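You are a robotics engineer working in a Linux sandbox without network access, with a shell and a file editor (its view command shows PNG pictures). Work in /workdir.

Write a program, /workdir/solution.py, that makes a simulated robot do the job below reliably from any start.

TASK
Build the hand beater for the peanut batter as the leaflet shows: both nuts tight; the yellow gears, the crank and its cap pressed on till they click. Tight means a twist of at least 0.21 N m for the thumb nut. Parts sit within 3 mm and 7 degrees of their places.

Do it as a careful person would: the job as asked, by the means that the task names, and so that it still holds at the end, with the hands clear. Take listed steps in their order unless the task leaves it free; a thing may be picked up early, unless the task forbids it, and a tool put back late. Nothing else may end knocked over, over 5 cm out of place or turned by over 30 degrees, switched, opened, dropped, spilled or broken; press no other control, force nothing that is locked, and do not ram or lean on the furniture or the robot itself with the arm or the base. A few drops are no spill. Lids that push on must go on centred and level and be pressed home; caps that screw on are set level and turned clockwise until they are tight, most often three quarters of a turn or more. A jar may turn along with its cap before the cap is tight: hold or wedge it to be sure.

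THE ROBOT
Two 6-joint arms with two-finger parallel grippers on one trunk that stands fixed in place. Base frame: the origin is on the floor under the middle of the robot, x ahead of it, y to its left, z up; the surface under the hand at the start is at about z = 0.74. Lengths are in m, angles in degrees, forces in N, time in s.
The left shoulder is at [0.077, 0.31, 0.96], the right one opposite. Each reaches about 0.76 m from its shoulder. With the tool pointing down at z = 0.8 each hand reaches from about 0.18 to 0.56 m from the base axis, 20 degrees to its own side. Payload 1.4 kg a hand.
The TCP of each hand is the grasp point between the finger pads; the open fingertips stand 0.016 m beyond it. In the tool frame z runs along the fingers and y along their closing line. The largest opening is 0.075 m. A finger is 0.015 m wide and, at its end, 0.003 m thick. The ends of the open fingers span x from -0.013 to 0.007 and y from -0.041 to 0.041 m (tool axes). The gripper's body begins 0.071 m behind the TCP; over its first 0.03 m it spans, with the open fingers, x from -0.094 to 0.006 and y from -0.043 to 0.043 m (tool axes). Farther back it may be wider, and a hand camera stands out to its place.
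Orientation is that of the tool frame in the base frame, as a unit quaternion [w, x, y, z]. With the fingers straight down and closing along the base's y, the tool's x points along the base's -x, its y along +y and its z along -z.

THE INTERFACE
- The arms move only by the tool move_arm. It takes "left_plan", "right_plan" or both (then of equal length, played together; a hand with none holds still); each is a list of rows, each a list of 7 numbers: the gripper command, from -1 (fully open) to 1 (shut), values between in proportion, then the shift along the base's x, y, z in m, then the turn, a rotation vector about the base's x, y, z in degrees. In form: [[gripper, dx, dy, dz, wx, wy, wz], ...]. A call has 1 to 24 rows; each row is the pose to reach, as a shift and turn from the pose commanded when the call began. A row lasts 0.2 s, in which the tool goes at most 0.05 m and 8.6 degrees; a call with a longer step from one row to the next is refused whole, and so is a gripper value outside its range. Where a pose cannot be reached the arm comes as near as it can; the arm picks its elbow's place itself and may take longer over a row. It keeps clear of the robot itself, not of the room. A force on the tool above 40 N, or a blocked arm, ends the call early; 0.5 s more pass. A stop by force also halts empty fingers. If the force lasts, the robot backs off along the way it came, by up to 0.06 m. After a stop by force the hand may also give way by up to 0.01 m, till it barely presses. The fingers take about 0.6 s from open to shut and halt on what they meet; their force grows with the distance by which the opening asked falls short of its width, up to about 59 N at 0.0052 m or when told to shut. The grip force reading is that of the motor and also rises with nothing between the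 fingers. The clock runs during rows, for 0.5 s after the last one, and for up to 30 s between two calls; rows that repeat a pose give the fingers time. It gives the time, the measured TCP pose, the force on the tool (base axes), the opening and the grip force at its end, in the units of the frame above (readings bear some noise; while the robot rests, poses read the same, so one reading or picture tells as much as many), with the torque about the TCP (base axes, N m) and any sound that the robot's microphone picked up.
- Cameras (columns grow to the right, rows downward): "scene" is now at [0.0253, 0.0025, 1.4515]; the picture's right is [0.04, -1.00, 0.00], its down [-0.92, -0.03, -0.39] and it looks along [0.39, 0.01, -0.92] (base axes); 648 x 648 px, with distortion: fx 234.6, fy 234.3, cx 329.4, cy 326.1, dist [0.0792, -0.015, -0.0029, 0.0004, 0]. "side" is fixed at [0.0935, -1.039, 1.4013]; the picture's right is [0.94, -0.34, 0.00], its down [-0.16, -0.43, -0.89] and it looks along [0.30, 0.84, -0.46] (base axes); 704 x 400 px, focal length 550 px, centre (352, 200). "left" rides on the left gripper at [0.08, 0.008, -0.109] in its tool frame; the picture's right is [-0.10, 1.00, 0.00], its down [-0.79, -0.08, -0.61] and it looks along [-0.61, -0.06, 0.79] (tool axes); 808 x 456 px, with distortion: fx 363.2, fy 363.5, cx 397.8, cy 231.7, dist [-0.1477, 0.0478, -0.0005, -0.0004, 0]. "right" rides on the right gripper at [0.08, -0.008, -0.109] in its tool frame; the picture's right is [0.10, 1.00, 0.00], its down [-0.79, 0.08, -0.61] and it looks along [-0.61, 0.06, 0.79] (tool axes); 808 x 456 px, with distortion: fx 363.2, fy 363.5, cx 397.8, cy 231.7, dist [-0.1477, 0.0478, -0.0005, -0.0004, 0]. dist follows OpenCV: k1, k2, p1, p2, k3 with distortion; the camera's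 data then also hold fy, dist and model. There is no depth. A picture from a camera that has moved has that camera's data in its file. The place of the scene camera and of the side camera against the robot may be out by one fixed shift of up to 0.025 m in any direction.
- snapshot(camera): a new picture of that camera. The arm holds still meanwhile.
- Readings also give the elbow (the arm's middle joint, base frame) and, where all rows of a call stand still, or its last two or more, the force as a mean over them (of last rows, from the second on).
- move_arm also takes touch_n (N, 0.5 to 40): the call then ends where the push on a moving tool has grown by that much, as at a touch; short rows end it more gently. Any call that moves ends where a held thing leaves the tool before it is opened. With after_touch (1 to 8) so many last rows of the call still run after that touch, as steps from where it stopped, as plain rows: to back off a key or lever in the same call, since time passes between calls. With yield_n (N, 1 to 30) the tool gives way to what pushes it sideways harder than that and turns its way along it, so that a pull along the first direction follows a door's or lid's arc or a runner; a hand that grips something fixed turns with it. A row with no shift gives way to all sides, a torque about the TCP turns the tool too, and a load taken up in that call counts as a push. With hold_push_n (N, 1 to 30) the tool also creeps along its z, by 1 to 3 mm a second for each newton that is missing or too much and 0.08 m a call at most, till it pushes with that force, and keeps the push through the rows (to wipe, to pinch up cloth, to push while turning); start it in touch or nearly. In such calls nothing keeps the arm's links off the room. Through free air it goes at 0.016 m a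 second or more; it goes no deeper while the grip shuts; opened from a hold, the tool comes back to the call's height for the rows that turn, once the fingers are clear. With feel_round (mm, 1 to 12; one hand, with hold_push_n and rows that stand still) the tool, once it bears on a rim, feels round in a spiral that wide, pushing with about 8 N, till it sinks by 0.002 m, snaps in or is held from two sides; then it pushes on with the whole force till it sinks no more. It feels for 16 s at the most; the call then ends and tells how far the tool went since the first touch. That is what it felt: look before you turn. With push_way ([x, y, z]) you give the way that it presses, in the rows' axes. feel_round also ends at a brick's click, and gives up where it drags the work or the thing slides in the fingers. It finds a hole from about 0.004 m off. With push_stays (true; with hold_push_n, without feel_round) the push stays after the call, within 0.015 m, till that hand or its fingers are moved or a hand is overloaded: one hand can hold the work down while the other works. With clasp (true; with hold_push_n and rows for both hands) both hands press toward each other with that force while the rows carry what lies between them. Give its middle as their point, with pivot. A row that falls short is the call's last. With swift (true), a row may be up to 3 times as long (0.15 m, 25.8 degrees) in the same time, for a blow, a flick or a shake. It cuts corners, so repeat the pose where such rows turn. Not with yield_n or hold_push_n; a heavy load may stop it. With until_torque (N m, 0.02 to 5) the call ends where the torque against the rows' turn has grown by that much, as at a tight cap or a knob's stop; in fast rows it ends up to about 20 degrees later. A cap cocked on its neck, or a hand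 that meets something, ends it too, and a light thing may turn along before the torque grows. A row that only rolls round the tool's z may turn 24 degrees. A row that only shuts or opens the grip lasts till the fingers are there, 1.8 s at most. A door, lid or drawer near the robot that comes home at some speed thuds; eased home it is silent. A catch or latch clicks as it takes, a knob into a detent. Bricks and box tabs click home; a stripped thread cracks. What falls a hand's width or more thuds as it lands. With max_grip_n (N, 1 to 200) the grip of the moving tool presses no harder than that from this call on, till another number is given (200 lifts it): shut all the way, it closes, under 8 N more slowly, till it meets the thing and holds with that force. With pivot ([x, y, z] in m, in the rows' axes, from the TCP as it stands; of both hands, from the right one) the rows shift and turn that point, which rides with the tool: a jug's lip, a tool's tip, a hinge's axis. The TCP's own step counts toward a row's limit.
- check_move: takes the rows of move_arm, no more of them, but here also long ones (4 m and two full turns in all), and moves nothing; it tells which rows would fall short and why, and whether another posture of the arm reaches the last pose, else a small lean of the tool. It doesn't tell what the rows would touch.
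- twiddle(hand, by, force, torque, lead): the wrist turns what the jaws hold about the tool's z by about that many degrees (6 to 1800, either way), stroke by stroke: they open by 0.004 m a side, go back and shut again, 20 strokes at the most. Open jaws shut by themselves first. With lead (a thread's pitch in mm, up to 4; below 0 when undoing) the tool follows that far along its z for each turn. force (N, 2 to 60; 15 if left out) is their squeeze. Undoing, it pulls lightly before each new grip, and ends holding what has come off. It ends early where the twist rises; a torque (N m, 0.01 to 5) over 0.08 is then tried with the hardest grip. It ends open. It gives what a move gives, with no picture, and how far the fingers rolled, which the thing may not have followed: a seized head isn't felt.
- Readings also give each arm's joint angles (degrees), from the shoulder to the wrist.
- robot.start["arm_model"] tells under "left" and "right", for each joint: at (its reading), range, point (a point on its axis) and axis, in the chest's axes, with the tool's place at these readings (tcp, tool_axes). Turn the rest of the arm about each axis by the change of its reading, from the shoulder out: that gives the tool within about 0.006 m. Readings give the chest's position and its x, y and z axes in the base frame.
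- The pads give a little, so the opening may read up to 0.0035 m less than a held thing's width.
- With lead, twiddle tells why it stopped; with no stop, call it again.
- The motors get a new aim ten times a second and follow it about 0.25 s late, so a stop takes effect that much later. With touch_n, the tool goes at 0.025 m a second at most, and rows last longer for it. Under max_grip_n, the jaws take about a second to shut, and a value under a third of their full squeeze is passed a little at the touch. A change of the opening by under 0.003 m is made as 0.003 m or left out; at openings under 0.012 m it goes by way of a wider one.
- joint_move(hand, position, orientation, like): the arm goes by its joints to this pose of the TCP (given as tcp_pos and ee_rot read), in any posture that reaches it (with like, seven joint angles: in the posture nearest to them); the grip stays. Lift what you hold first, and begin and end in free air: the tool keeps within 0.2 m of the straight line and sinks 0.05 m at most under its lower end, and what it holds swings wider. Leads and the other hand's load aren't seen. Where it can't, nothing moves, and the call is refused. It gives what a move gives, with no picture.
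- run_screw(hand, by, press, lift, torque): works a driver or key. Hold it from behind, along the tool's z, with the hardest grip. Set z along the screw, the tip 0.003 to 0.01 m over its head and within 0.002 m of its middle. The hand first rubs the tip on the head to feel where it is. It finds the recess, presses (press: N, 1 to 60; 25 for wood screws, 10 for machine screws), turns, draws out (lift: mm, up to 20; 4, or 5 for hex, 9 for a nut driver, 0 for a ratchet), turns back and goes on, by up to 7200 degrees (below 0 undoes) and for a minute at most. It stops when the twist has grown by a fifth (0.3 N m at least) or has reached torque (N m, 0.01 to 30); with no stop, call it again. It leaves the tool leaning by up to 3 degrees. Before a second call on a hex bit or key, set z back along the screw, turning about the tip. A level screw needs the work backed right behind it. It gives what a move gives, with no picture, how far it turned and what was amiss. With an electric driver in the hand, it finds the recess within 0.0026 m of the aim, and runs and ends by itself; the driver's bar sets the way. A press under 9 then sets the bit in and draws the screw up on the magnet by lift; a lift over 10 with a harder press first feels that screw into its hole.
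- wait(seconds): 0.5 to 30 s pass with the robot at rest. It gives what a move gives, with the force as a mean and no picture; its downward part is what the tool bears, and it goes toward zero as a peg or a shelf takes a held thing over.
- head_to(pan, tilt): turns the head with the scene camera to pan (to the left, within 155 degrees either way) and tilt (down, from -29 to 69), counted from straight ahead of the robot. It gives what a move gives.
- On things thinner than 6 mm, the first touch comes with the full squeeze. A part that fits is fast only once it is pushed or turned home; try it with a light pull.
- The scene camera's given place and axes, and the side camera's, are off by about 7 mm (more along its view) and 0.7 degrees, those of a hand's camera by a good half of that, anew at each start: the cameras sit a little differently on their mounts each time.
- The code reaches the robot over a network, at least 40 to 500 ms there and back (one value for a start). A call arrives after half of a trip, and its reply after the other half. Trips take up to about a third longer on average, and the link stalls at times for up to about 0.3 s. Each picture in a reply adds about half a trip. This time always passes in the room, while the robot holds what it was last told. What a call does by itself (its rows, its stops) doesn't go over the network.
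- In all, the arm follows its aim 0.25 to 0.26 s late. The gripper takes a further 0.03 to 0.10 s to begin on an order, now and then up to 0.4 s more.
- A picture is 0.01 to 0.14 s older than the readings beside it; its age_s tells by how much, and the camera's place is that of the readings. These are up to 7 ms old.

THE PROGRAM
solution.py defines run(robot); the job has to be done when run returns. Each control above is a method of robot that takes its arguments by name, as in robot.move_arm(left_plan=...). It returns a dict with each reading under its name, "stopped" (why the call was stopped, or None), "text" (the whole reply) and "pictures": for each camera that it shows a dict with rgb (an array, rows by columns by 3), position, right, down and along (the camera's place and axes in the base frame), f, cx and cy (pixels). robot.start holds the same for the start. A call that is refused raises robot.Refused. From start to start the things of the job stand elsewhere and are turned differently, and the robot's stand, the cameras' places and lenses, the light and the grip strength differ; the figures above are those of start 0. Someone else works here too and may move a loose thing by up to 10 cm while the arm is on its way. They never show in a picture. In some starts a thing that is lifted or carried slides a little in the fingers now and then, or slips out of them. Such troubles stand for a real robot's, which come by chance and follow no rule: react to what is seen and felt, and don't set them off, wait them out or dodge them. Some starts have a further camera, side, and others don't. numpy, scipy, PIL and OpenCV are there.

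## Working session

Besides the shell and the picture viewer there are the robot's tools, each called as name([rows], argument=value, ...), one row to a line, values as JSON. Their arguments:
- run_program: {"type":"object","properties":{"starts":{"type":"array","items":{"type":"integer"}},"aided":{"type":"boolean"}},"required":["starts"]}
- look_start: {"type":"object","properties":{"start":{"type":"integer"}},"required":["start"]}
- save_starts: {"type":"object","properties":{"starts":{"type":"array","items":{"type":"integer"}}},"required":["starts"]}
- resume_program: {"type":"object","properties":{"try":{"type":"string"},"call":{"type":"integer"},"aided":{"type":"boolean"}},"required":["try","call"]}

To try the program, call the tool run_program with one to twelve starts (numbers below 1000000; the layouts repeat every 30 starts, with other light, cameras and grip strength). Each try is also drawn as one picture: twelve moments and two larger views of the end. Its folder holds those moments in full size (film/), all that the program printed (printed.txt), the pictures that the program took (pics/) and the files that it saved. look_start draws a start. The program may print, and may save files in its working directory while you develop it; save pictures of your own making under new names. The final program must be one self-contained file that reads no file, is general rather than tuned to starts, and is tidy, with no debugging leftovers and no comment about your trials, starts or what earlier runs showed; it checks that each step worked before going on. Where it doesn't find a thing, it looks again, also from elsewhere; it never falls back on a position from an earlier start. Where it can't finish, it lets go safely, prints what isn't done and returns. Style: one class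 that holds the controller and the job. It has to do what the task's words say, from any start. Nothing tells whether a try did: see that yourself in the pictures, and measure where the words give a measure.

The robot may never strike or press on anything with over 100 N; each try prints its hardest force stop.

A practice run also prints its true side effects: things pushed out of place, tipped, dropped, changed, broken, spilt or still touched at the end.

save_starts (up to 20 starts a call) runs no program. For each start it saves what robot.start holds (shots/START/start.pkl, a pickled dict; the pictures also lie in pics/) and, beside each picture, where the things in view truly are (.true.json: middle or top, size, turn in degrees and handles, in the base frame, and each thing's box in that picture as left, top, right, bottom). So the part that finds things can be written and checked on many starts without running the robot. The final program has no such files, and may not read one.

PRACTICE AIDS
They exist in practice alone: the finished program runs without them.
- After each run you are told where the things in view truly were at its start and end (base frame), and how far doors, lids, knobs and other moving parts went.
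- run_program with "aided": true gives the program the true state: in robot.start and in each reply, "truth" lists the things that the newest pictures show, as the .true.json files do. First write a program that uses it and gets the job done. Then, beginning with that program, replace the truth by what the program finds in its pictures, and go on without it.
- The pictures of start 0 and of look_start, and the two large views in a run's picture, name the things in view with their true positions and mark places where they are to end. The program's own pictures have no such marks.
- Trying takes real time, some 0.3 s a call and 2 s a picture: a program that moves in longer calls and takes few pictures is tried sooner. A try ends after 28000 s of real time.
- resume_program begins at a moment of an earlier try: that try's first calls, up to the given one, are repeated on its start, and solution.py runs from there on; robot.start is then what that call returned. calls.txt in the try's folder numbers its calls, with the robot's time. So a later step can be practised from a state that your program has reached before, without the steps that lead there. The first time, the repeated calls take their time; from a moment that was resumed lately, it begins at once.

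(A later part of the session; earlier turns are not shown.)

```bash
cd /workdir; cat src/a_math.py src/b_solids.py src/c_vision.py
```

```text
from functools import cache
from itertools import product
from types import SimpleNamespace as Rec

import cv2
import numpy as np
from scipy.linalg import block_diag
from scipy.spatial import ConvexHull
from scipy.spatial.distance import cdist
from scipy.spatial.transform import Rotation

MM, DEG = 1e-3, np.pi / 180
UP = np.array([0.0, 0.0, 1.0])
RED, YELLOW, BLUE, BLACK, GRIPPER, WHITE, WOOD, TEAL, METAL, VAGUE, ANY = range(11)
norm = np.linalg.norm
inv = np.linalg.inv


# ---------------------------------------------------------------- poses (4 x 4 matrices)

def rot(vector):
    return cv2.Rodrigues(np.array(vector, float))[0]


def rotvec(matrix):
    return Rotation.from_matrix(matrix[:3, :3]).as_rotvec()


def pose(place=(0, 0, 0), turn=None):
    matrix = np.eye(4)
    matrix[:3, 3] = place
    if turn is not None:
        matrix[:3, :3] = turn
    return matrix


def level(place, yaw=0.0):
    return pose(place, rot(UP * yaw))


def yaw_of(matrix):
    return np.arctan2(matrix[1, 0] - matrix[0, 1], matrix[0, 0] + matrix[1, 1])


def tilt_of(matrix):
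    return np.arccos(np.clip(matrix[2, 2], -1, 1))


def wrap(angle, period=2 * np.pi):
    return (angle + period / 2) % period - period / 2


def apply(matrix, points):
    return np.asarray(points) @ matrix[:3, :3].T + matrix[:3, 3]


def shifted(matrix, shift):
    return pose(matrix[:3, 3] + shift, matrix[:3, :3])


def nudged(matrix, step):
    """The pose shifted by step[:3] and turned about its own origin by step[3:]."""
    return pose(matrix[:3, 3] + step[:3], rot(step[3:]) @ matrix[:3, :3])


def gap(goal, matrix):
    """The step that nudges a pose to the goal."""
    return np.r_[goal[:3, 3] - matrix[:3, 3], rotvec(goal[:3, :3] @ matrix[:3, :3].T)]


def tool_pose(place, heading, lean, roll=0.0):
    """Fingers down, then leant so that they point forward along the heading."""
    return pose(place, rot(UP * heading) @ rot([roll, 0, 0]) @ rot([0, np.pi - lean, 0]))


def heading_of(tool):
    return np.arctan2(-tool[0, 1], tool[1, 1])


def lever(arm):
    """Carries a twist over to a point that lies this far from where it was given."""
    carry = np.eye(6)
    carry[:3, 3:] = np.cross(np.eye(3), arm).T
    return carry


def spread(millimetres, degrees):
    return np.r_[np.broadcast_to(millimetres, 3) * MM, np.broadcast_to(degrees, 3) * DEG]


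# ---------------------------------------------------------------- convex solids (drawn in mm)

def lathe(profile, x=0.0, y=0.0, sides=32):
    angle = np.arange(sides) * 2 * np.pi / sides
    return np.vstack([np.c_[x + r * np.cos(angle), y + r * np.sin(angle), np.full(sides, z)]
                      for r, z in profile])


def rod(radius, low, high, x=0.0, y=0.0, sides=32):
    return lathe([(radius, low), (radius, high)], x, y, sides)


def prism(corners, low, high):
    return np.array([(x, y, z) for z in (low, high) for x, y in corners], float)


def box(x0, x1, y0, y1, low, high):
    return prism([(x0, y0), (x1, y0), (x1, y1), (x0, y1)], low, high)


def slab(half_x, half_y, high, radius):
    """A box on the origin with all its edges rounded."""
    ball = lathe([(radius * np.cos(a), radius * np.sin(a)) for a in np.radians([0, 30, 60, 89])], sides=12)
    corner = ball[np.all(ball[:, :2] > -1e-6, 1)] + np.array([half_x, half_y, high / 2]) - radius
    return np.vstack([corner * sign for sign in box(-1, 1, -1, 1, -1, 1)]) + UP * high / 2


def around(points, count):
    return [points @ rot(UP * 2 * np.pi * k / count).T for k in range(count)]


def teeth(count, flank, low, high):
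    return around(prism([(r, side * w) for r, w in flank for side in (-1, 1)], low, high), count)


def solid(paint, points, *holes):
    """The hull of the points less the holes, with its planes and points strewn along its edges."""
    points = np.asarray(points, float) * MM
    hull = ConvexHull(points)
    face = np.repeat(np.arange(len(hull.simplices)), 3)
    other = hull.neighbors.ravel()
    ends = np.stack([np.roll(hull.simplices, k, axis=1).ravel() for k in (1, 2)], 1)
    bend = np.sum(hull.equations[face, :3] * hull.equations[other, :3], 1)
    real = np.flatnonzero((face < other) & (bend < 0.99999))
    centre = (points.min(0) + points.max(0)) / 2
    radius = norm(points - centre, axis=1).max()
    span = points[ends[:, 1]] - points[ends[:, 0]]
    counts = np.ceil(norm(span[real], axis=1) / np.clip(radius / 30, MM, 4 * MM)).astype(int)
    edge, count = np.repeat(real, counts), np.repeat(counts, counts)
    share = (np.arange(len(edge)) - np.repeat(np.cumsum(counts) - counts, counts) + 0.5) / count
    distinct = np.unique(np.round(hull.equations, 5) + 0.0, axis=0, return_index=True)[1]
    return Rec(paint=paint, corners=points, centre=centre, radius=radius, planes=hull.equations[distinct],
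               ends=ends[edge], share=share,  # DEV
               spots=points[ends[edge, 0]] + share[:, None] * span[edge], runs=span[edge] / count[:, None],
               sides=np.stack([hull.equations[face[edge]], hull.equations[other[edge]]]),
               crease=bend[edge] < 0.55, lot=np.arange(len(edge)) * 0.618034 % 1,
               holes=[solid(paint, hole) for hole in holes])


def passage(piece, eye, rays):
    """Where rays enter and leave a hull, and through which of its planes."""
    rate = rays @ piece.planes[:, :3].T
    rate[rate == 0] = 1e-12
    reach = -(piece.planes[:, :3] @ eye + piece.planes[:, 3]) / rate
    into, out = np.where(rate < 0, reach, -np.inf), np.where(rate > 0, reach, np.inf)
    first, last, rows = into.argmax(1), out.argmin(1), np.arange(len(rays))
    return into[rows, first], out[rows, last], first, last


def cast(placed, eye, rays):
    """What unit rays from the eye meet first among (solids, pose) pairs."""
    hit = Rec(depth=np.full(len(rays), 9.0), owner=np.full(len(rays), -1),
              paint=np.full(len(rays), ANY), normal=np.zeros((len(rays), 3)))
    for number, (pieces, matrix) in enumerate(placed):
        origin, ways = apply(inv(matrix), eye), rays @ matrix[:3, :3]
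        for piece in pieces:
            toward = piece.centre - origin
            clear = toward @ toward - piece.radius ** 2
            near = np.flatnonzero(ways @ toward > (np.sqrt(clear) if clear > 0 else -9))
            if not len(near):
                continue
            enter, leave, plane, _ = passage(piece, origin, ways[near])
            met = (enter < leave) & (enter > 0) & (enter < hit.depth[near])
            near, enter, leave, normal = near[met], enter[met], leave[met], piece.planes[plane[met], :3]
            for hole in piece.holes if len(near) else ():
                begin, end, _, plane = passage(hole, origin, ways[near])
                inside = (begin < enter + 1e-6) & (end > enter)
                enter[inside], normal[inside] = end[inside], -hole.planes[plane[inside], :3]
            met = (enter < leave - 1e-6) & (enter < hit.depth[near])
            near = near[met]
            hit.depth[near], hit.owner[near], hit.paint[near] = enter[met], number, piece.paint
            hit.normal[near] = normal[met] @ matrix[:3, :3].T
    return hit


def clearance(ones, others, most=0.03):
    """About the least distance between two lists of (solids, pose) pairs."""
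    ones, others = ([(piece, matrix) for pieces, matrix in placed for piece in pieces]
                    for placed in (ones, others))
    a, b = (np.array([[*apply(matrix, piece.centre), piece.radius] for piece, matrix in placed])
            for placed in (ones, others))
    apart = norm(a[:, None, :3] - b[:, :3], axis=2) - a[:, None, 3] - b[:, 3]
    for i, j in sorted(np.argwhere(apart < most).tolist(), key=lambda pair: apart[tuple(pair)]):
        for (piece, matrix), (other, there) in ((ones[i], others[j]), (others[j], ones[i])):
            if apart[i, j] < most:
                points = apply(inv(there) @ matrix, piece.spots)
                points = points[norm(points - other.centre, axis=1) < other.radius + most]
                most = (points @ other.planes[:, :3].T + other.planes[:, 3]).max(1).min(initial=most)
    return most


# ---------------------------------------------------------------- pictures

def project(view, camera, points):
    local = (points - camera[:3, 3]) @ camera[:3, :3]
    x, y = (local[..., k] / np.maximum(local[..., 2], 1e-3) for k in (0, 1))
    k1, k2, p1, p2, k3 = view.dist
    r2 = np.minimum(x * x + y * y, 3.0)
    gain = 1 + r2 * (k1 + r2 * (k2 + r2 * k3))
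    bent = np.stack([x * gain + 2 * p1 * x * y + p2 * (r2 + 2 * x * x),
                     y * gain + 2 * p2 * x * y + p1 * (r2 + 2 * y * y)], -1)
    return np.where(local[..., 2:] > 0.02, bent * view.lens.diagonal()[:2] + view.lens[:2, 2], -1e3)


def rays_through(view, camera, pixels):
    flat = cv2.undistortPointsIter(np.array(pixels, float).reshape(-1, 1, 2), view.lens, view.dist,
                                   None, None, (cv2.TERM_CRITERIA_COUNT, 20, 0))[:, 0]
    rays = np.c_[flat, np.ones(len(flat))] @ camera[:3, :3].T
    return rays / norm(rays, axis=1, keepdims=True)


def inside(view, pixels, margin):
    return np.all((pixels > margin) & (pixels < np.array(view.rgb.shape[1::-1]) - 1 - margin), -1)


def sample(image, pixels):
    return cv2.remap(image, pixels.astype(np.float32), None, cv2.INTER_LINEAR,
                     borderMode=cv2.BORDER_REPLICATE)


def ramp(value, zero, one):
    return np.clip((value - zero) / (one - zero), 0, 1)


def likeness(rgb):
    """For each paint, from 0 to 1, how well each colour suits it."""
    r, g, b = (rgb[..., k].astype(np.float32) + 6 for k in range(3))
    top = np.maximum(np.maximum(r, g), b)
    vivid = 1 - np.minimum(np.minimum(r, g), b) / top
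    warm = ramp(g / r, 0.56, 0.66) * ramp(g / r, 1.02, 0.94)
    suits = {RED: ramp(g / r, 0.68, 0.54) * ramp(b / g, 0.5, 0.68),
             YELLOW: warm * ramp(b / g, 0.58, 0.44),
             BLUE: ramp(r / b, 0.72, 0.55) * ramp(g / b, 0.92, 0.8),
             BLACK: ramp(top, 135, 100) * ramp(vivid, 0.5, 0.3),
             WHITE: ramp(top, 90, 130) * ramp(vivid, 0.36, 0.24),
             WOOD: warm * ramp(b / g, 0.36, 0.5) * ramp(b / g, 0.95, 0.85) * ramp(top, 45, 75),
             TEAL: ramp(g / r, 1.02, 1.1) * ramp(g / b, 0.8, 0.9)}
    suits[GRIPPER] = suits[BLACK]
    return np.stack([suits.get(paint, np.ones_like(r)) for paint in range(ANY + 1)])


def make_view(picture):
    rgb = np.asarray(picture["rgb"])
    lens = np.array([[picture["f"], 0, picture["cx"]],
                     [0, picture.get("fy", picture["f"]), picture["cy"]], [0, 0, 1]])
    lens[:2, 2] -= 0.5
    u, _, vt = np.linalg.svd(np.array([picture["right"], picture["down"], picture["along"]]).T)
    smooth = cv2.GaussianBlur(rgb.astype(np.float32), (0, 0), 0.6)
    return Rec(rgb=rgb, smooth=smooth, lens=lens, dist=np.array(picture.get("dist", np.zeros(5)), float),
               told=pose(picture["position"], u @ vt), suits=likeness(smooth))


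def outline(view, camera, placed, wanted, spacing=3.0):
    """Points on those edges of the wanted things that should show in the view."""
    eye, found = camera[:3, 3], []
    tags = []  # DEV
    for number in wanted:
        pieces, matrix = placed[number]
        origin = np.r_[apply(inv(matrix), eye), 1]
        for piece in pieces:
            if piece.paint == VAGUE:
                continue
            for part in [piece] + piece.holes:
                a, b = part.sides @ origin > 0
                shows = (a != b) | (a & part.crease) if part is piece else part.crease
                found.append(np.c_[apply(matrix, part.spots[shows]), part.runs[shows] @ matrix[:3, :3].T,
                                   part.lot[shows], np.full(shows.sum(), number)])
                tags.append(getattr(part, "base", 0) + np.flatnonzero(shows))  # DEV
    found = np.vstack(found)
    pixel = project(view, camera, found[:, :3])
    along = project(view, camera, found[:, :3] + found[:, 3:6]) - pixel
    length = norm(along, axis=1)
    keep = inside(view, pixel, 4) & (found[:, 6] * spacing < length)
    point, owner, pixel, along = found[keep, :3], found[keep, 7].astype(int), pixel[keep], along[keep]
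    across = along[:, ::-1] * [1, -1] / length[keep, None]
    slope = np.stack([np.sum((project(view, camera, point + 1e-5 * axis) - pixel) * across, 1) / 1e-5
                      for axis in np.eye(3)], 1)
    aside = 1.5 * slope / np.sum(slope ** 2, 1, keepdims=True)
    rays = np.vstack([point - aside, point + aside, point]) - eye
    distance = norm(rays, axis=1)
    hit = cast(placed, eye, rays / distance[:, None])
    before, paint = (distance - hit.depth).reshape(3, -1), hit.paint.reshape(3, -1)[:2]
    normal, foreign = hit.normal.reshape(3, -1, 3), hit.owner.reshape(3, -1) != owner
    marked = (paint[0] != paint[1]) | (np.sum(normal[0] * normal[1], 1) < 0.7)
    marked &= ~np.all((paint == GRIPPER) | (paint == VAGUE), 0)
    shows = marked & (before[2] < 0.4 * MM) & ~np.any(foreign & (before > 6 * MM), 0)
    return Rec(point=point[shows], owner=owner[shows], pixel=pixel[shows], across=across[shows],
               tag=np.concatenate(tags)[keep][shows],  # DEV
               slope=slope[shows], paint=paint[:, shows])


def find_edges(view, line, reach, count=4):
    """Adds to an outline the best picture edges across each point: their offsets and merits."""
    steps = np.arange(-reach - 3.0, reach + 4.0)
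    along = line.across[:, None, ::-1] * [1, -1]
    pixels = line.pixel[:, None] + steps[:, None] * line.across[:, None]
    one, middle, two = (sample(view.smooth, pixels + side * along) for side in (-1, 0, 1))
    colour = (one + middle + two) / 3
    tones = np.array([[0.33, 0.34, 0.33], [0.6, -0.6, 0], [0.3, 0.3, -0.6]], np.float32).T
    change = norm((colour[:, 3:-1] - colour[:, 1:-3]) @ tones, axis=2)
    askew = norm((two - one)[:, 3:-3] @ tones, axis=2)
    lower, peak, upper = change[:, :-2], change[:, 1:-1], change[:, 2:]
    suits, rows = likeness(colour), np.arange(len(colour))
    merit = peak ** 2 / (peak ** 2 + 3 * askew ** 2 + 30) * peak / (peak + 15) * (peak > lower) * (peak >= upper)
    for paint, own, far in ((line.paint[0], np.s_[:, 1:-5], np.s_[:, 5:-1]),
                            (line.paint[1], np.s_[:, 5:-1], np.s_[:, 1:-5])):
        suit = suits[paint, rows]
        ends = ((line.paint[0] != line.paint[1]) & (paint <= GRIPPER))[:, None]
        merit = merit * (0.25 + 0.75 * suit[own]) * (1 - 0.6 * ends * suit[far])
    best = rows[:, None], np.argsort(-merit, 1)[:, :count]
    fine = (upper - lower)[best] / np.maximum(2 * (2 * peak - lower - upper)[best], 1e-6)
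    line.offset, line.merit = steps[3:-3][best[1]] + np.clip(fine, -0.5, 0.5), merit[best]
    return line


def match(line, moved, blur):
    """The offset that each outline point asks for, once moved so far, and the trust in it."""
    odds = line.merit * np.exp(-0.5 * ((line.offset - moved[:, None]) / np.reshape(blur, (-1, 1))) ** 2)
    total = odds.sum(1) * ((line.paint[0] != line.paint[1]) | (blur < 1.1))
    sharp = odds ** 2 + 1e-30
    return np.sum(sharp * line.offset, 1) / sharp.sum(1), total / (total + 0.15)
```

```bash
cd /workdir; cat src/d_shapes.py src/e_arm.py src/f_parts.py
```

```text
# ---------------------------------------------------------------- the shapes of the kit

def kit_shapes():
    """Each kind of thing as solids, with the origin in the middle of its foot."""
    def pin(radius, low, high, x=0.0, tip=1.2):
        return METAL, lathe([(radius, low), (radius, high - tip), (radius - 1.1, high)], x)

    posts = (-80, 80)
    tray = [(WOOD, box(-138, 138, -158, 158, 0, 18), box(-133.3, 133.3, -153.5, 153.5, 8, 18))]
    shapes = {
        "tray": tray,
        "rack": [(WOOD, box(5.6, 124.7, 87.3, 137, 68.6, 76))]
        + [(WOOD, box(x, x + 7.7, 87.3, 137, 8, 68.6)) for x in (5.6, 117)],
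        "stand": [(RED, slab(99.8, 69.8, 12.2, 3.7)),
                  (RED, rod(60.3, 12.2, 17.5, sides=64), lathe([(49, 12.2), (54, 17.5)], sides=64))]
        + [pin(4, 12.2, 137, x, 2.5) for x in posts],
        "bowl": [(METAL, lathe([(44.7, 0), (56.4, 11.9), (60.7, 32.8), (61.8, 60)], sides=64),
                  lathe([(43.7, 1.5), (55.4, 12.4), (59.7, 32.8), (60.8, 60)], sides=64))],
        "sleeve": [(BLACK, rod(8.9, 0, 66), rod(4.5, 0, 66))],
        "deck": [(WHITE, box(-94, 94, -26, 26, 0, 7.8), *[rod(4.5, 0, 7.8, x) for x in posts],
                  rod(15.7, 0, 7.8, -37.5), rod(15.7, 0, 7.8, 37.5)), pin(4, 7.8, 26)],
        "whisk": [(WHITE, rod(18.6, 64.3, 74)), pin(3.9, 74, 86),
                  (VAGUE, lathe([(7, 0), (14, 14), (11, 28), (3, 44)], sides=12)), (VAGUE, rod(3, 44, 64))],
        "yellow gear": [(YELLOW, part) for part in [rod(11.5, 0, 10), rod(7.9, 10, 20)]
                        + teeth(12, [(11, 1.75), (14.3, 1.65), (17.1, 0.65)], 0, 10)],
        "blue gear": [(BLUE, part) for part in [rod(12.5, 0, 10.5), rod(19.2, 10.5, 20.4),
                                                lathe([(6.9, 20.4), (6.9, 48), (5.9, 49)])]
                      + teeth(18, [(18.7, 1.85), (22, 1.65), (24.5, 0.7)], 10.5, 20.4)] + [pin(3.9, 49, 61)],
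        "bridge": [(RED, box(-91.7, 91.7, -14, 14, 32.6, 38), rod(7.7, 32.6, 38),
                    *[rod(4.6, 32.6, 38, x) for x in posts])]
        + [(RED, rod(10.5, 0, 32.6, x), rod(4.6, 0, 32.6, x)) for x in posts],
        "nut": [(BLACK, np.vstack(teeth(16, [(13.6, 1.3)], 4, 14)[1::2]), rod(3.9, 4, 14)),
                (METAL, rod(8, 0, 4))],
        "crank": [(METAL, rod(10.3, 0, 17.7)), (METAL, rod(4.3, 17.7, 25.3)),
                  (METAL, prism([(5, -5.8), (5, 5.8), (52.5, 5.8), (52.5, -5.8), (55.5, 2.8), (55.5, -2.8)],
                                0, 5.5)),
                  (BLACK, lathe([(6, 5.5), (8.7, 23), (8.7, 33.7), (5.2, 38)], 48))],
        "cap": [(RED, lathe([(10.3, 0), (10.3, 11.4), (8.3, 12.8), (1, 14)]))]}
    return {kind: [solid(*part) for part in parts] for kind, parts in shapes.items()}


def gripper_shapes(side):
    """The two fingers and the body of a gripper, in the tool's axes. The left one is side 1."""
    def section(z, back, inner, outer):
        return [(x, y, z) for x in (back, 4.2) for y in (inner, outer)]

    knee = section(-8.7, -25.5, 0.1, 7)
    tip = np.array(section(14.8, -7, 0, 3.1) + knee)
    root = np.array(knee + [(-50, 3, -35), (4.2, 24.2, -50.2)] + section(-63.2, -80.3, 5, 24.2))
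    shapes = [[(GRIPPER, tip), (GRIPPER, root), (VAGUE, box(-94, -45, -42, 24, -72, -55))],
              [(GRIPPER, tip * [1, -1, 1]), (GRIPPER, root * [1, -1, 1]),
               (GRIPPER, box(-45, 4.2, -24.2, 35, -70.3, -63.2)), (VAGUE, box(-45, 4, 4, 36, -80, -70)),
               (VAGUE, box(-94, -60, -24, -4, -66, -55))],
              [(VAGUE, box(-94, 6, -43, 43, -100, -77)), (VAGUE, rod(30, -200, -100, -44, sides=12)),
               (VAGUE, box(0, 95, -20, 20, -135, -112))]]
    return [[solid(paint, points * [1, -side, 1]) for paint, points in parts] for parts in shapes]


# ---------------------------------------------------------------- an arm's kinematics

JOINTS = [0, 1, 3, 4, 5, 6]
STIFFNESS = np.array([77.0, 77, 72, 10, 9, 9])
DOWN = -np.eye(6)[2]
MOUNTS = {"left": pose([0.0801, 0.0079, -0.109], rot(np.radians([-28.41, -31.39, 91.77]))),
          "right": pose([0.0801, -0.0079, -0.109], rot(np.radians([-30.55, -27.74, 81.1])))}


def arm_model(start, name):
    model, chest = start["arm_model"][name], np.array(start["chest position"])
    axes = np.array(model["axis"])[JOINTS]
    u, _, vt = np.linalg.svd(np.array(model["tool_axes"]).T)
    return Rec(at=np.radians(model["at"])[JOINTS], limits=np.radians(model["range"])[JOINTS].T,
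               points=np.array(model["point"])[JOINTS] + chest, axes=axes / norm(axes, axis=1)[:, None],
               tool=pose(model["tcp"] + chest, u @ vt))


def forward(arm, joints):
    """The tool's pose, its Jacobian and a point on each joint's axis."""
    link, axes, points = np.eye(4), [], []
    for axis, point, angle in zip(arm.axes, arm.points, joints - arm.at):
        axes.append(link[:3, :3] @ axis)
        points.append(apply(link, point))
        turn = rot(axis * angle)
        link = link @ pose(point - turn @ point, turn)
    tool, axes, points = link @ arm.tool, np.array(axes), np.array(points)
    return tool, np.c_[np.cross(axes, tool[:3, 3] - points), axes].T, points


def inverse(arm, goal):
    """The joint angles for a pose, and how far they stay from their limits (-1 if out of reach)."""
    joints = np.radians([0, 30, 80, 40, 90, 0])
    weight = np.array([1, 1, 1, 0.2, 0.2, 0.2])
    for _ in range(30):
        tool, jacobian, _ = forward(arm, joints)
        miss, jacobian = gap(goal, tool) * weight, jacobian * weight[:, None]
        if norm(miss) < 1e-4:
            spare = np.minimum(joints - arm.limits[0], arm.limits[1] - joints)
            return joints, min(spare.min(), spare[2] / 3)
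        step = np.linalg.solve(jacobian.T @ jacobian + 1e-5 * np.eye(6), jacobian.T @ miss)
        joints = np.clip(joints + step * min(1, 0.5 / np.abs(step).max()), *arm.limits)
    return joints, -1.0


ARM_DOUBT = np.r_[np.array([0.7, 0.7, 0.8, 3.5, 1.8, 1.8]) * DEG, np.array([0.05, 0.07, 0.25, 0.4]) * DEG,
                  [1 * MM] * 3, [0.4 * DEG] * 3, 14 * MM, 4 * MM, 4 * MM, [0.6 * DEG] * 3]
ARM_ERRORS = np.r_[np.zeros(6), np.array([0.08, 0.13, 0.6, 1.2]) * DEG, np.zeros(12)]
BACKLASH = 0.12 * DEG
PLAY = np.r_[0.07 * DEG, [0.5 * MM] * 3, [0.13 * DEG] * 3]


def error_basis(arm, joints):
    """How the true tool strays from the read one with each joint's offset and sag, with the seats
    of the tool and the shoulder, and with the play in the first joint and in all the rest."""
    tool, jacobian, points = forward(arm, joints)
    weights = [((points[1] + points[2]) / 2, 11.8), ((points[2] + points[3]) / 2, 9.8), (points[4], 4.4),
               (points[5], 3.9), (apply(tool, [-0.044, 0, -0.09]), 6.9)]
    load = [sum(jacobian[3:, k] @ np.cross(centre - points[k], -UP * weight)
                for centre, weight in weights[k - 1:]) for k in range(1, 5)]
    return np.c_[jacobian, jacobian[:, 1:5] * load, block_diag(tool[:3, :3], tool[:3, :3]),
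                 lever(tool[:3, 3] - points[0]), jacobian[:, 0], np.eye(6)]


def skeleton(arm, tool):
    """Points along an arm, from the shoulder to the fingers and on to the camera."""
    knots = np.vstack([forward(arm, inverse(arm, tool)[0])[2][1:],
                       apply(tool, [[-0.044, 0, -0.08], [-0.01, 0, -0.02], [0.06, 0, -0.12]])])
    return np.vstack(np.linspace(knots[:-1], knots[1:], 8))


# ---------------------------------------------------------------- the parts and their places

def part(hold, width, seats, entry, period=0, flats=0, lift=15):
    """hold: where the pads go, ahead, inward and up from the foot. seats: along the stand and up.
    entry: how far above its seat it meets its mate. period, flats: its symmetry and that of its grip."""
    return Rec(hold=np.array(hold) * MM, width=width * MM, entry=entry * MM, lift=lift * MM,
               seats=[pose((x * MM, 0, z * MM)) for x, z in seats], period=period * DEG, flats=flats * DEG)


PARTS = {"bowl": part((0, 59, 50), 4, [(0, 12.2)], 6, lift=20),
         "sleeve": part((0, 0, 57), 18, [(80, 12.2), (-80, 12.2)], 125),
         "deck": part((0, 0, 18), 8, [(0, 78)], 59, period=180),
         "whisk": part((0, 0, 83), 8, [(37.5, 22), (-37.5, 22)], 64, lift=72),
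         "yellow gear": part((0, 0, 19), 16, [(-37.5, 96), (37.5, 96)], 12, period=30),
         "blue gear": part((0, 0, 38), 14, [(0, 86)], 18, period=20),
         "bridge": part((-10, 0, 29), 28, [(0, 86)], 51, period=180, flats=180),
         "nut": part((0, 0, 10.5), 26, [(-80, 124), (80, 124)], 13, flats=45),
         "crank": part((0, 0, 15), 20.6, [(0, 135)], 12, period=360),
         "cap": part((0, 0, 9.5), 20.6, [(0, 152.7)], 7.6)}
TABLE = 0.74
PAD = np.array([-2, 0, 9]) * MM


def grip_pose(kind, place, side, heading, lean):
    point = place[:3, 3] + rot(UP * heading) @ (PARTS[kind].hold * [1, -side, 1])
    return tool_pose(point, heading, lean) @ pose(-PAD)


def snapped(angle, phase, period):
    """The angle nearest to this one among phase plus any number of periods."""
    return angle + wrap(phase - angle, period) if period else angle
```

```bash
cd /workdir; cat src/g_model.py src/i_motion.py src/j_job.py
```

```text
class BeaterBuilder:
    """Builds the beater, guided by a Kalman filter over the arms' errors and all things' poses."""

    def __init__(self, robot):
        self.robot = robot
        self.shapes = kit_shapes()
        self.state, self.doubt = np.zeros(0), np.zeros((0, 0))
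        self.things = []
        self.left, self.right = self.hands = [self.make_hand("left", 1), self.make_hand("right", -1)]
        self.head = self.make_frame(None, np.eye(4), spread(12, 0.7))
        self.take_reading(robot.start)
        for hand in self.hands:
            hand.aim = hand.local

    # ------------------------------------------------------------ the model of the world

    def make_frame(self, parent, local, doubt, **more):
        slots = len(self.state) + np.arange(len(doubt))
        self.state = np.r_[self.state, np.zeros(len(doubt))]
        self.doubt = block_diag(self.doubt, np.diag(doubt ** 2))
        return Rec(number=slots[0], parent=parent, local=local, slots=slots, basis=np.eye(6), **more)

    def make_hand(self, name, side):
        *fingers, body = gripper_shapes(side)
        hand = self.make_frame(None, None, np.r_[ARM_DOUBT, PLAY], name=name, side=side, kind="hand",
                               pieces=body, arm=arm_model(self.robot.start, name), joints=np.zeros(6),
                               lag=np.zeros(6), opening=0.0, grip=-1.0)
        self.state[hand.slots[:len(ARM_ERRORS)]] = ARM_ERRORS
        hand.camera = self.make_frame(hand, MOUNTS[name], np.r_[2 * MM, 2.5 * MM, 5 * MM, [0.3 * DEG] * 3])
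        hand.camera.basis = block_diag(MOUNTS[name][:3, :3], np.eye(3))
        hand.fingers = [self.make_frame(hand, None, spread(0, 0), kind="finger", pieces=pieces)
                        for pieces in fingers]
        return hand

    def make_thing(self, kind, place, doubt, parent=None):
        thing = self.make_frame(None, place, doubt, kind=kind, pieces=self.shapes[kind])
        self.anchor(thing, parent, place, doubt)
        self.things.append(thing)
        return thing

    def place(self, frame):
        if frame is None:
            return np.eye(4)
        return self.place(frame.parent) @ nudged(frame.local, frame.basis @ self.state[frame.slots])

    def twists(self, frame):
        """How a frame moves with each state, as a twist about the base's origin."""
        if frame is None:
            return np.zeros((6, len(self.state)))
        twists, axes = self.twists(frame.parent), self.place(frame.parent)[:3, :3]
        twists[:, frame.slots] += lever(-self.place(frame)[:3, 3]) @ block_diag(axes, axes) @ frame.basis
        return twists

    def reset(self, frame, local, doubt):
        frame.local = local
        self.state[frame.slots] = self.doubt[frame.slots] = self.doubt[:, frame.slots] = 0
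        self.loosen(frame, doubt)

    def anchor(self, thing, parent, place, doubt):
        thing.parent = parent
        self.reset(thing, inv(self.place(parent)) @ place, doubt)

    def loosen(self, frame, doubt):
        self.doubt[frame.slots, frame.slots] += doubt ** 2

    def follow(self, hand, read):
        """Moves the modelled hand to a new reading. The first joint trails by its backlash."""
        joints, _ = inverse(hand.arm, read)
        turned, play = joints - hand.joints, hand.slots[-len(PLAY):]
        free = self.state[play[0]] - turned[0]
        lash = np.clip(free, -BACKLASH, BACKLASH)
        kept = np.exp(-np.r_[abs(free - lash) / DEG + abs(turned[0]) / DEG, [norm(turned) / (40 * DEG)] * 6])
        self.state[play] = np.r_[lash, (self.state[play] * kept)[1:]]
        self.doubt[play] *= kept[:, None]
        self.doubt[:, play] *= kept
        self.doubt[play, play] += (1 - kept ** 2) * PLAY ** 2
        hand.local, hand.joints, hand.basis = read, joints, error_basis(hand.arm, joints)

    def take_reading(self, reply):
        for hand in self.hands:
            turn = Rotation.from_quat(np.roll(reply[hand.name + "_ee_rot"], -1)).as_matrix()
            self.follow(hand, pose(reply[hand.name + "_tcp_pos"], turn))
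            opening = reply[hand.name + "_opening"]
            if abs(opening - hand.opening) > 0.5 * MM or hand.fingers[0].local is None:
                hand.opening = opening
                for finger, way in zip(hand.fingers, (-hand.side, hand.side)):
                    give = 0.1 if opening > 74 * MM else 0.5
                    self.reset(finger, pose((0, way * opening / 2, 0)), np.eye(6)[1] * give * MM)
        return reply

    # ------------------------------------------------------------ fitting the model to pictures

    def bodies(self):
        return self.things + [body for hand in self.hands for body in [hand] + hand.fingers]

    def view_from(self, hand, picture=None):
        name = hand.name if hand else "scene"
        view = make_view(picture or self.robot.snapshot(camera=name)["pictures"][name])
        view.camera = hand.camera if hand else self.head
        if hand:
            self.follow(hand, view.told @ inv(MOUNTS[name]))
        else:
            self.head.local = view.told
        return view

    def trace(self, view, wanted):
        bodies = wanted + [body for body in self.bodies() if body not in wanted]
        return outline(view, self.place(view.camera), [(body.pieces, self.place(body)) for body in bodies],
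                       range(len(wanted)))

    def fit(self, view, wanted):
        """Draws the outlines of the wanted things onto the picture's edges, and so updates the model.
        Gives for each thing the share of its outline that was found (nan where too little shows)."""
        prior, size = self.state.copy(), len(self.state)
        eye = self.place(view.camera)[:3, 3]
        centres = [self.place(thing)[:3, 3] for thing in wanted]
        root = np.linalg.cholesky(self.doubt + 1e-14 * np.eye(size))
        slack = block_diag(*[lever(-centre) * spread(0.04 + 0.5 * norm(centre - eye), 0.12)
                             for centre in centres]).reshape(len(wanted), 6, -1)
        steps, widest = np.zeros(size + 6 * len(wanted)), 30.0
        while True:
            line = self.trace(view, wanted)
            if not len(line.point):
                self.state = prior
                return np.full(len(wanted), np.nan)
            sway = np.array([np.c_[(self.twists(thing) - self.twists(view.camera)) @ root, loose]
                             for thing, loose in zip(wanted, slack)])
            pull = np.c_[line.slope, np.cross(line.point, line.slope)]
            pull = (np.eye(len(wanted))[line.owner, :, None] * pull[:, None]).reshape(len(pull), -1)
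            sway = sway.reshape(pull.shape[1], -1)
            unsure = np.clip(1.5 * np.sqrt(np.sum(pull @ (sway @ sway.T) * pull, 1)), 1.5, widest)
            widest, before = unsure.max(), steps
            find_edges(view, line, int(2 * widest + 1))
            for share in (1, 1, 0.8, 0.6, 0.45):
                moved, blur = pull @ (sway @ (steps - before)), np.maximum(unsure * share, 0.7)
                offset, trust = match(line, moved, blur)
                weighted = pull.T * trust / (2 * blur ** 2)
                information = np.eye(len(steps)) + sway.T @ (weighted @ pull) @ sway
                steps = np.linalg.solve(information, sway.T @ (weighted @ (offset + pull @ (sway @ before))))
            self.state = prior + root @ steps[:size]
            if widest < 1.6:
                break
            widest = max(1.5, widest * 0.55)
        self.doubt = root @ inv(information)[:size, :size] @ root.T
        view.line, view.trust = line, trust  # DEV
        counts = np.bincount(line.owner, minlength=len(wanted))
        return np.bincount(line.owner, trust, len(wanted)) / np.where(counts < 10, np.nan, counts)

    # ------------------------------------------------------------ moving

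    def reading_at(self, hand, goal):
        """What a hand reads when it truly is at the goal, and how freely the arm reaches that."""
        errors = self.state[hand.slots]
        joints, spare = inverse(hand.arm, nudged(goal, -hand.basis @ errors))
        return nudged(goal, -error_basis(hand.arm, joints) @ errors), spare

    def play(self, hand, path, **options):
        for first in range(0, len(path), 24):
            aims = path[first:first + 24]
            rows = [[hand.grip, *(gap(aim, hand.aim) / spread(1000, 1)).tolist()] for aim in aims]
            reply = self.take_reading(self.robot.move_arm(**{hand.name + "_plan": rows}, **options))
            short = reply["stopped"] or any("out of reach" in key for key in reply)
            hand.aim = hand.local if short else aims[-1]
            self.robot.tell(hand)  # DEV
            if short:
                break
        return reply

    def aim_for(self, hand, goal, push=np.zeros(6)):
        """The command under which the soft arm rests at the goal and bears there with this wrench."""
        read = self.reading_at(hand, goal)[0]
        if push.any():
            joints = inverse(hand.arm, read)[0]
            read = forward(hand.arm, joints + push @ forward(hand.arm, joints)[1] / STIFFNESS)[0]
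        return nudged(read, -hand.lag)

    def glide(self, hand, aims, pace, **options):
        path = [hand.aim]
        for aim in aims:
            last, step = path[-1], gap(aim, path[-1])
            count = int(max(norm(step[:3]) / 0.035, norm(step[3:]) / (8 * DEG)) / pace) + 1
            path += [nudged(last, step * (k + 1) / count) for k in range(count)]
        return self.play(hand, path[1:], **options)

    def move(self, hand, *goals, pace=1.0):
        """Goes through free air, and learns how far the hand rests from its command."""
        reply = self.glide(hand, [self.aim_for(hand, goal) for goal in goals], pace)
        hand.lag = np.clip((hand.lag + gap(hand.local, hand.aim)) / 2, -spread(12, 3), spread(12, 3))
        return reply

    def bear(self, hand, goal, force, pace=0.15):
        """Goes to where the hand meets something, and presses down on it."""
        return self.glide(hand, [self.aim_for(hand, goal, force * DOWN)], pace)

    def settle(self, hand, goal, aside=1.0, height=2.0):
        for _ in range(5):
            self.move(hand, goal, pace=0.1)
            miss = gap(goal, self.place(hand))
            if norm(miss[:2]) < aside * MM and abs(miss[2]) < height * MM:
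                break

    def set_grip(self, hand, opening, **options):
        hand.grip = float(np.clip(1 - opening / 0.0375, -1, 1))
        return self.play(hand, [hand.aim] * 2, **options)

    def within_reach(self, hand, goal):
        """The goal, leant forward as far as the arm needs it."""
        for _ in range(10):
            if self.reading_at(hand, goal)[1] > 4 * DEG:
                break
            goal = goal @ pose(turn=rot([0, -5 * DEG, 0]))
        return goal

    def travel(self, hand, goal, height=0.93):
        """Up, across above everything on the table, and down to the goal."""
        ends = [shifted(end, UP * max(0, height - end[2, 3])) for end in (self.place(hand), goal)]
        middle = nudged(ends[0], gap(ends[1], ends[0]) / 2)
        return self.move(hand, *[self.within_reach(hand, way) for way in (ends[0], middle, ends[1])], goal)

    def gripper_at(self, hand, place, opening):
        return [(hand.pieces, place)] + [(finger.pieces, place @ pose((0, way * opening / 2, 0)))
                                         for finger, way in zip(hand.fingers, (-hand.side, hand.side))]

    def ease(self, hand, goal, rise, opening, ignored):
        """At most 1: how freely a hand reaches a pose and rises from it, and how clear it stays."""
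        spare = min(self.reading_at(hand, shifted(goal, UP * up))[1] for up in {0, rise})
        if spare < 0:
            return -9.0
        others = [(thing.pieces, self.place(thing)) for thing in self.things if thing is not ignored]
        room = clearance(self.gripper_at(hand, shifted(goal, UP * 4 * MM), opening), others, 8 * MM)
        return min(spare / (10 * DEG), 1) + (room - 8 * MM) / (12 * MM)

    def plan(self, hand, thing, seat):
        """The lean of the hand, and its headings when it takes a part and when it sets it down."""
        spec, place, plans = PARTS[thing.kind], self.place(thing), []
        grid = -hand.side * np.radians(np.arange(-30, 106, 15))
        for lean in np.radians([25, 30, 35, 40, 45, 52, 60]):
            @cache
            def rating(setting, heading):
                where, rise = (seat, spec.entry + 8 * MM) if setting else (place, spec.lift)
                goal = grip_pose(thing.kind, where, hand.side, heading, lean)
                natural = np.arctan2(*(goal[:2, 3] - hand.arm.points[0, :2])[::-1])
                opening = spec.width + (8 if setting else 18) * MM
                return self.ease(hand, goal, rise, opening, thing) - 0.5 * (heading - natural) ** 2

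            for taking in {round(snapped(heading, yaw_of(place), spec.flats), 3) for heading in grid}:
                for heading in grid:
                    setting = snapped(heading, taking + yaw_of(seat) - yaw_of(place), spec.period)
                    rated = round(setting, 3) if spec.period > 1 else heading
                    plans.append((rating(False, taking) + rating(True, rated) - lean, lean, taking, setting))
        print("   plan", thing.kind, hand.name, round(max(plans)[0] + max(plans)[1], 2), np.degrees(max(plans)[1:]))  # DEV
        return max(plans)[1:]

    # ------------------------------------------------------------ handling

    def other(self, hand):
        return self.right if hand is self.left else self.left

    def look(self, hand):
        view = self.view_from(hand)
        wanted = self.things + self.left.fingers + self.right.fingers
        for thing in self.things:
            self.loosen(thing, spread([0.05, 0.05, 0], [0, 0, 0.03]))
        shares = self.fit(view, wanted)
        self.note(view, wanted, shares)  # DEV
        for thing, share in zip(wanted, shares):
            thing.seen = share
        return view

    def viewpoint(self, hand, target, heading, slope, distance):
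        """The pose from which a hand's camera looks down at the target, past the fingers."""
        turn = tool_pose((0, 0, 0), heading, 69 * DEG - slope)
        eye = target - distance * rot(UP * heading) @ [np.cos(slope), 0, -np.sin(slope)]
        return shifted(turn, eye - apply(turn, MOUNTS[hand.name][:3, 3]))

    def watch(self, hand, target, work):
        """Sets a hand's camera to see the target from the side, clear of the other arm at its work."""
        worker, works = self.other(hand), [shifted(work, UP * up) for up in (-0.04, 0, 0.04)]
        gripper = [body for place in works for body in self.gripper_at(worker, place, 0.04)]
        bones = np.vstack([skeleton(worker.arm, place) for place in works])
        square = heading_of(work) - hand.side * np.pi / 2
        choices = product(-hand.side * np.radians(np.arange(0, 76, 15)), np.arange(0.27, 0.46, 0.02))
        for heading, distance in sorted(choices, key=lambda pair: pair[1] + 0.15 * (pair[0] - square) ** 2):
            goal = self.viewpoint(hand, target, heading, 27 * DEG, distance)
            if (cdist(bones, skeleton(hand.arm, goal)).min() > 0.14 and self.reading_at(hand, goal)[1] > 0.05
                    and clearance(self.gripper_at(hand, goal, 0.075), gripper, 0.06) > 0.05):
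                break
        print("   watch", round(heading / DEG), round(distance, 2))  # DEV
        hand.grip = -1.0
        self.travel(hand, goal)

    def pick(self, hand, thing, lean, heading):
        spec = PARTS[thing.kind]

        def goal(up=0.0):
            place = self.place(thing)
            return shifted(grip_pose(thing.kind, place, hand.side, snapped(heading, yaw_of(place), spec.flats), lean),
                           UP * up)

        hand.grip = 1 - (spec.width + 22 * MM) / 0.0375
        self.travel(hand, goal(45 * MM))
        self.look(hand)
        self.move(hand, goal(12 * MM), pace=0.3)
        self.look(hand)
        self.settle(hand, goal(), 1.5, 1.2)
        self.look(hand)
        before = self.place(thing)
        self.set_grip(hand, 0)
        self.anchor(thing, hand, before, spread(1.5, 2))
        self.move(hand, shifted(self.place(hand), UP * (spec.lift + 10 * MM)), pace=0.25)
        self.look(hand)
        self.report(thing, "held")  # DEV

    def carrying(self, thing, place):
        """The pose of the hand that brings the thing in it to this place."""
        return place @ inv(self.place(thing)) @ self.place(thing.parent)

    def bring(self, hand, thing, seat, heading):
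        spec = PARTS[thing.kind]
        yaw = yaw_of(self.place(thing)) + heading - heading_of(self.place(hand)) - yaw_of(self.place(self.stand))
        thing.seat = seat @ level((0, 0, 0), snapped(yaw, 0, spec.period))
        self.travel(hand, self.over(thing, spec.entry + 15 * MM), TABLE + 0.165 + spec.hold[2])
        for up in (8, 4):
            self.loosen(thing, spread(0.3, 0.5))
            self.look(hand)
            self.look(self.other(hand))
            self.report(thing)  # DEV
            self.settle(hand, self.over(thing, spec.entry + up * MM))

    def over(self, thing, up):
        return self.carrying(thing, shifted(self.place(self.stand) @ thing.seat, UP * up))

    def off_seat(self, thing):
        return gap(self.place(thing), self.place(self.stand) @ thing.seat)

    def lower(self, hand, thing):
        entry = PARTS[thing.kind].entry
        for attempt in range(4):
            self.bear(hand, self.over(thing, max(entry - 6 * MM, 0)), 2, pace=0.07)
            self.report(thing, "entry")  # DEV
            if self.off_seat(thing)[2] < entry - 3.5 * MM:
                self.bear(hand, self.over(thing, 0), 2)
                self.report(thing, "down")  # DEV
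                return True
            self.bear(hand, self.over(thing, entry + 10 * MM), 0)
            self.look(hand)
            self.look(self.other(hand))
            self.settle(hand, self.over(thing, entry + 3 * MM))
        return False
```

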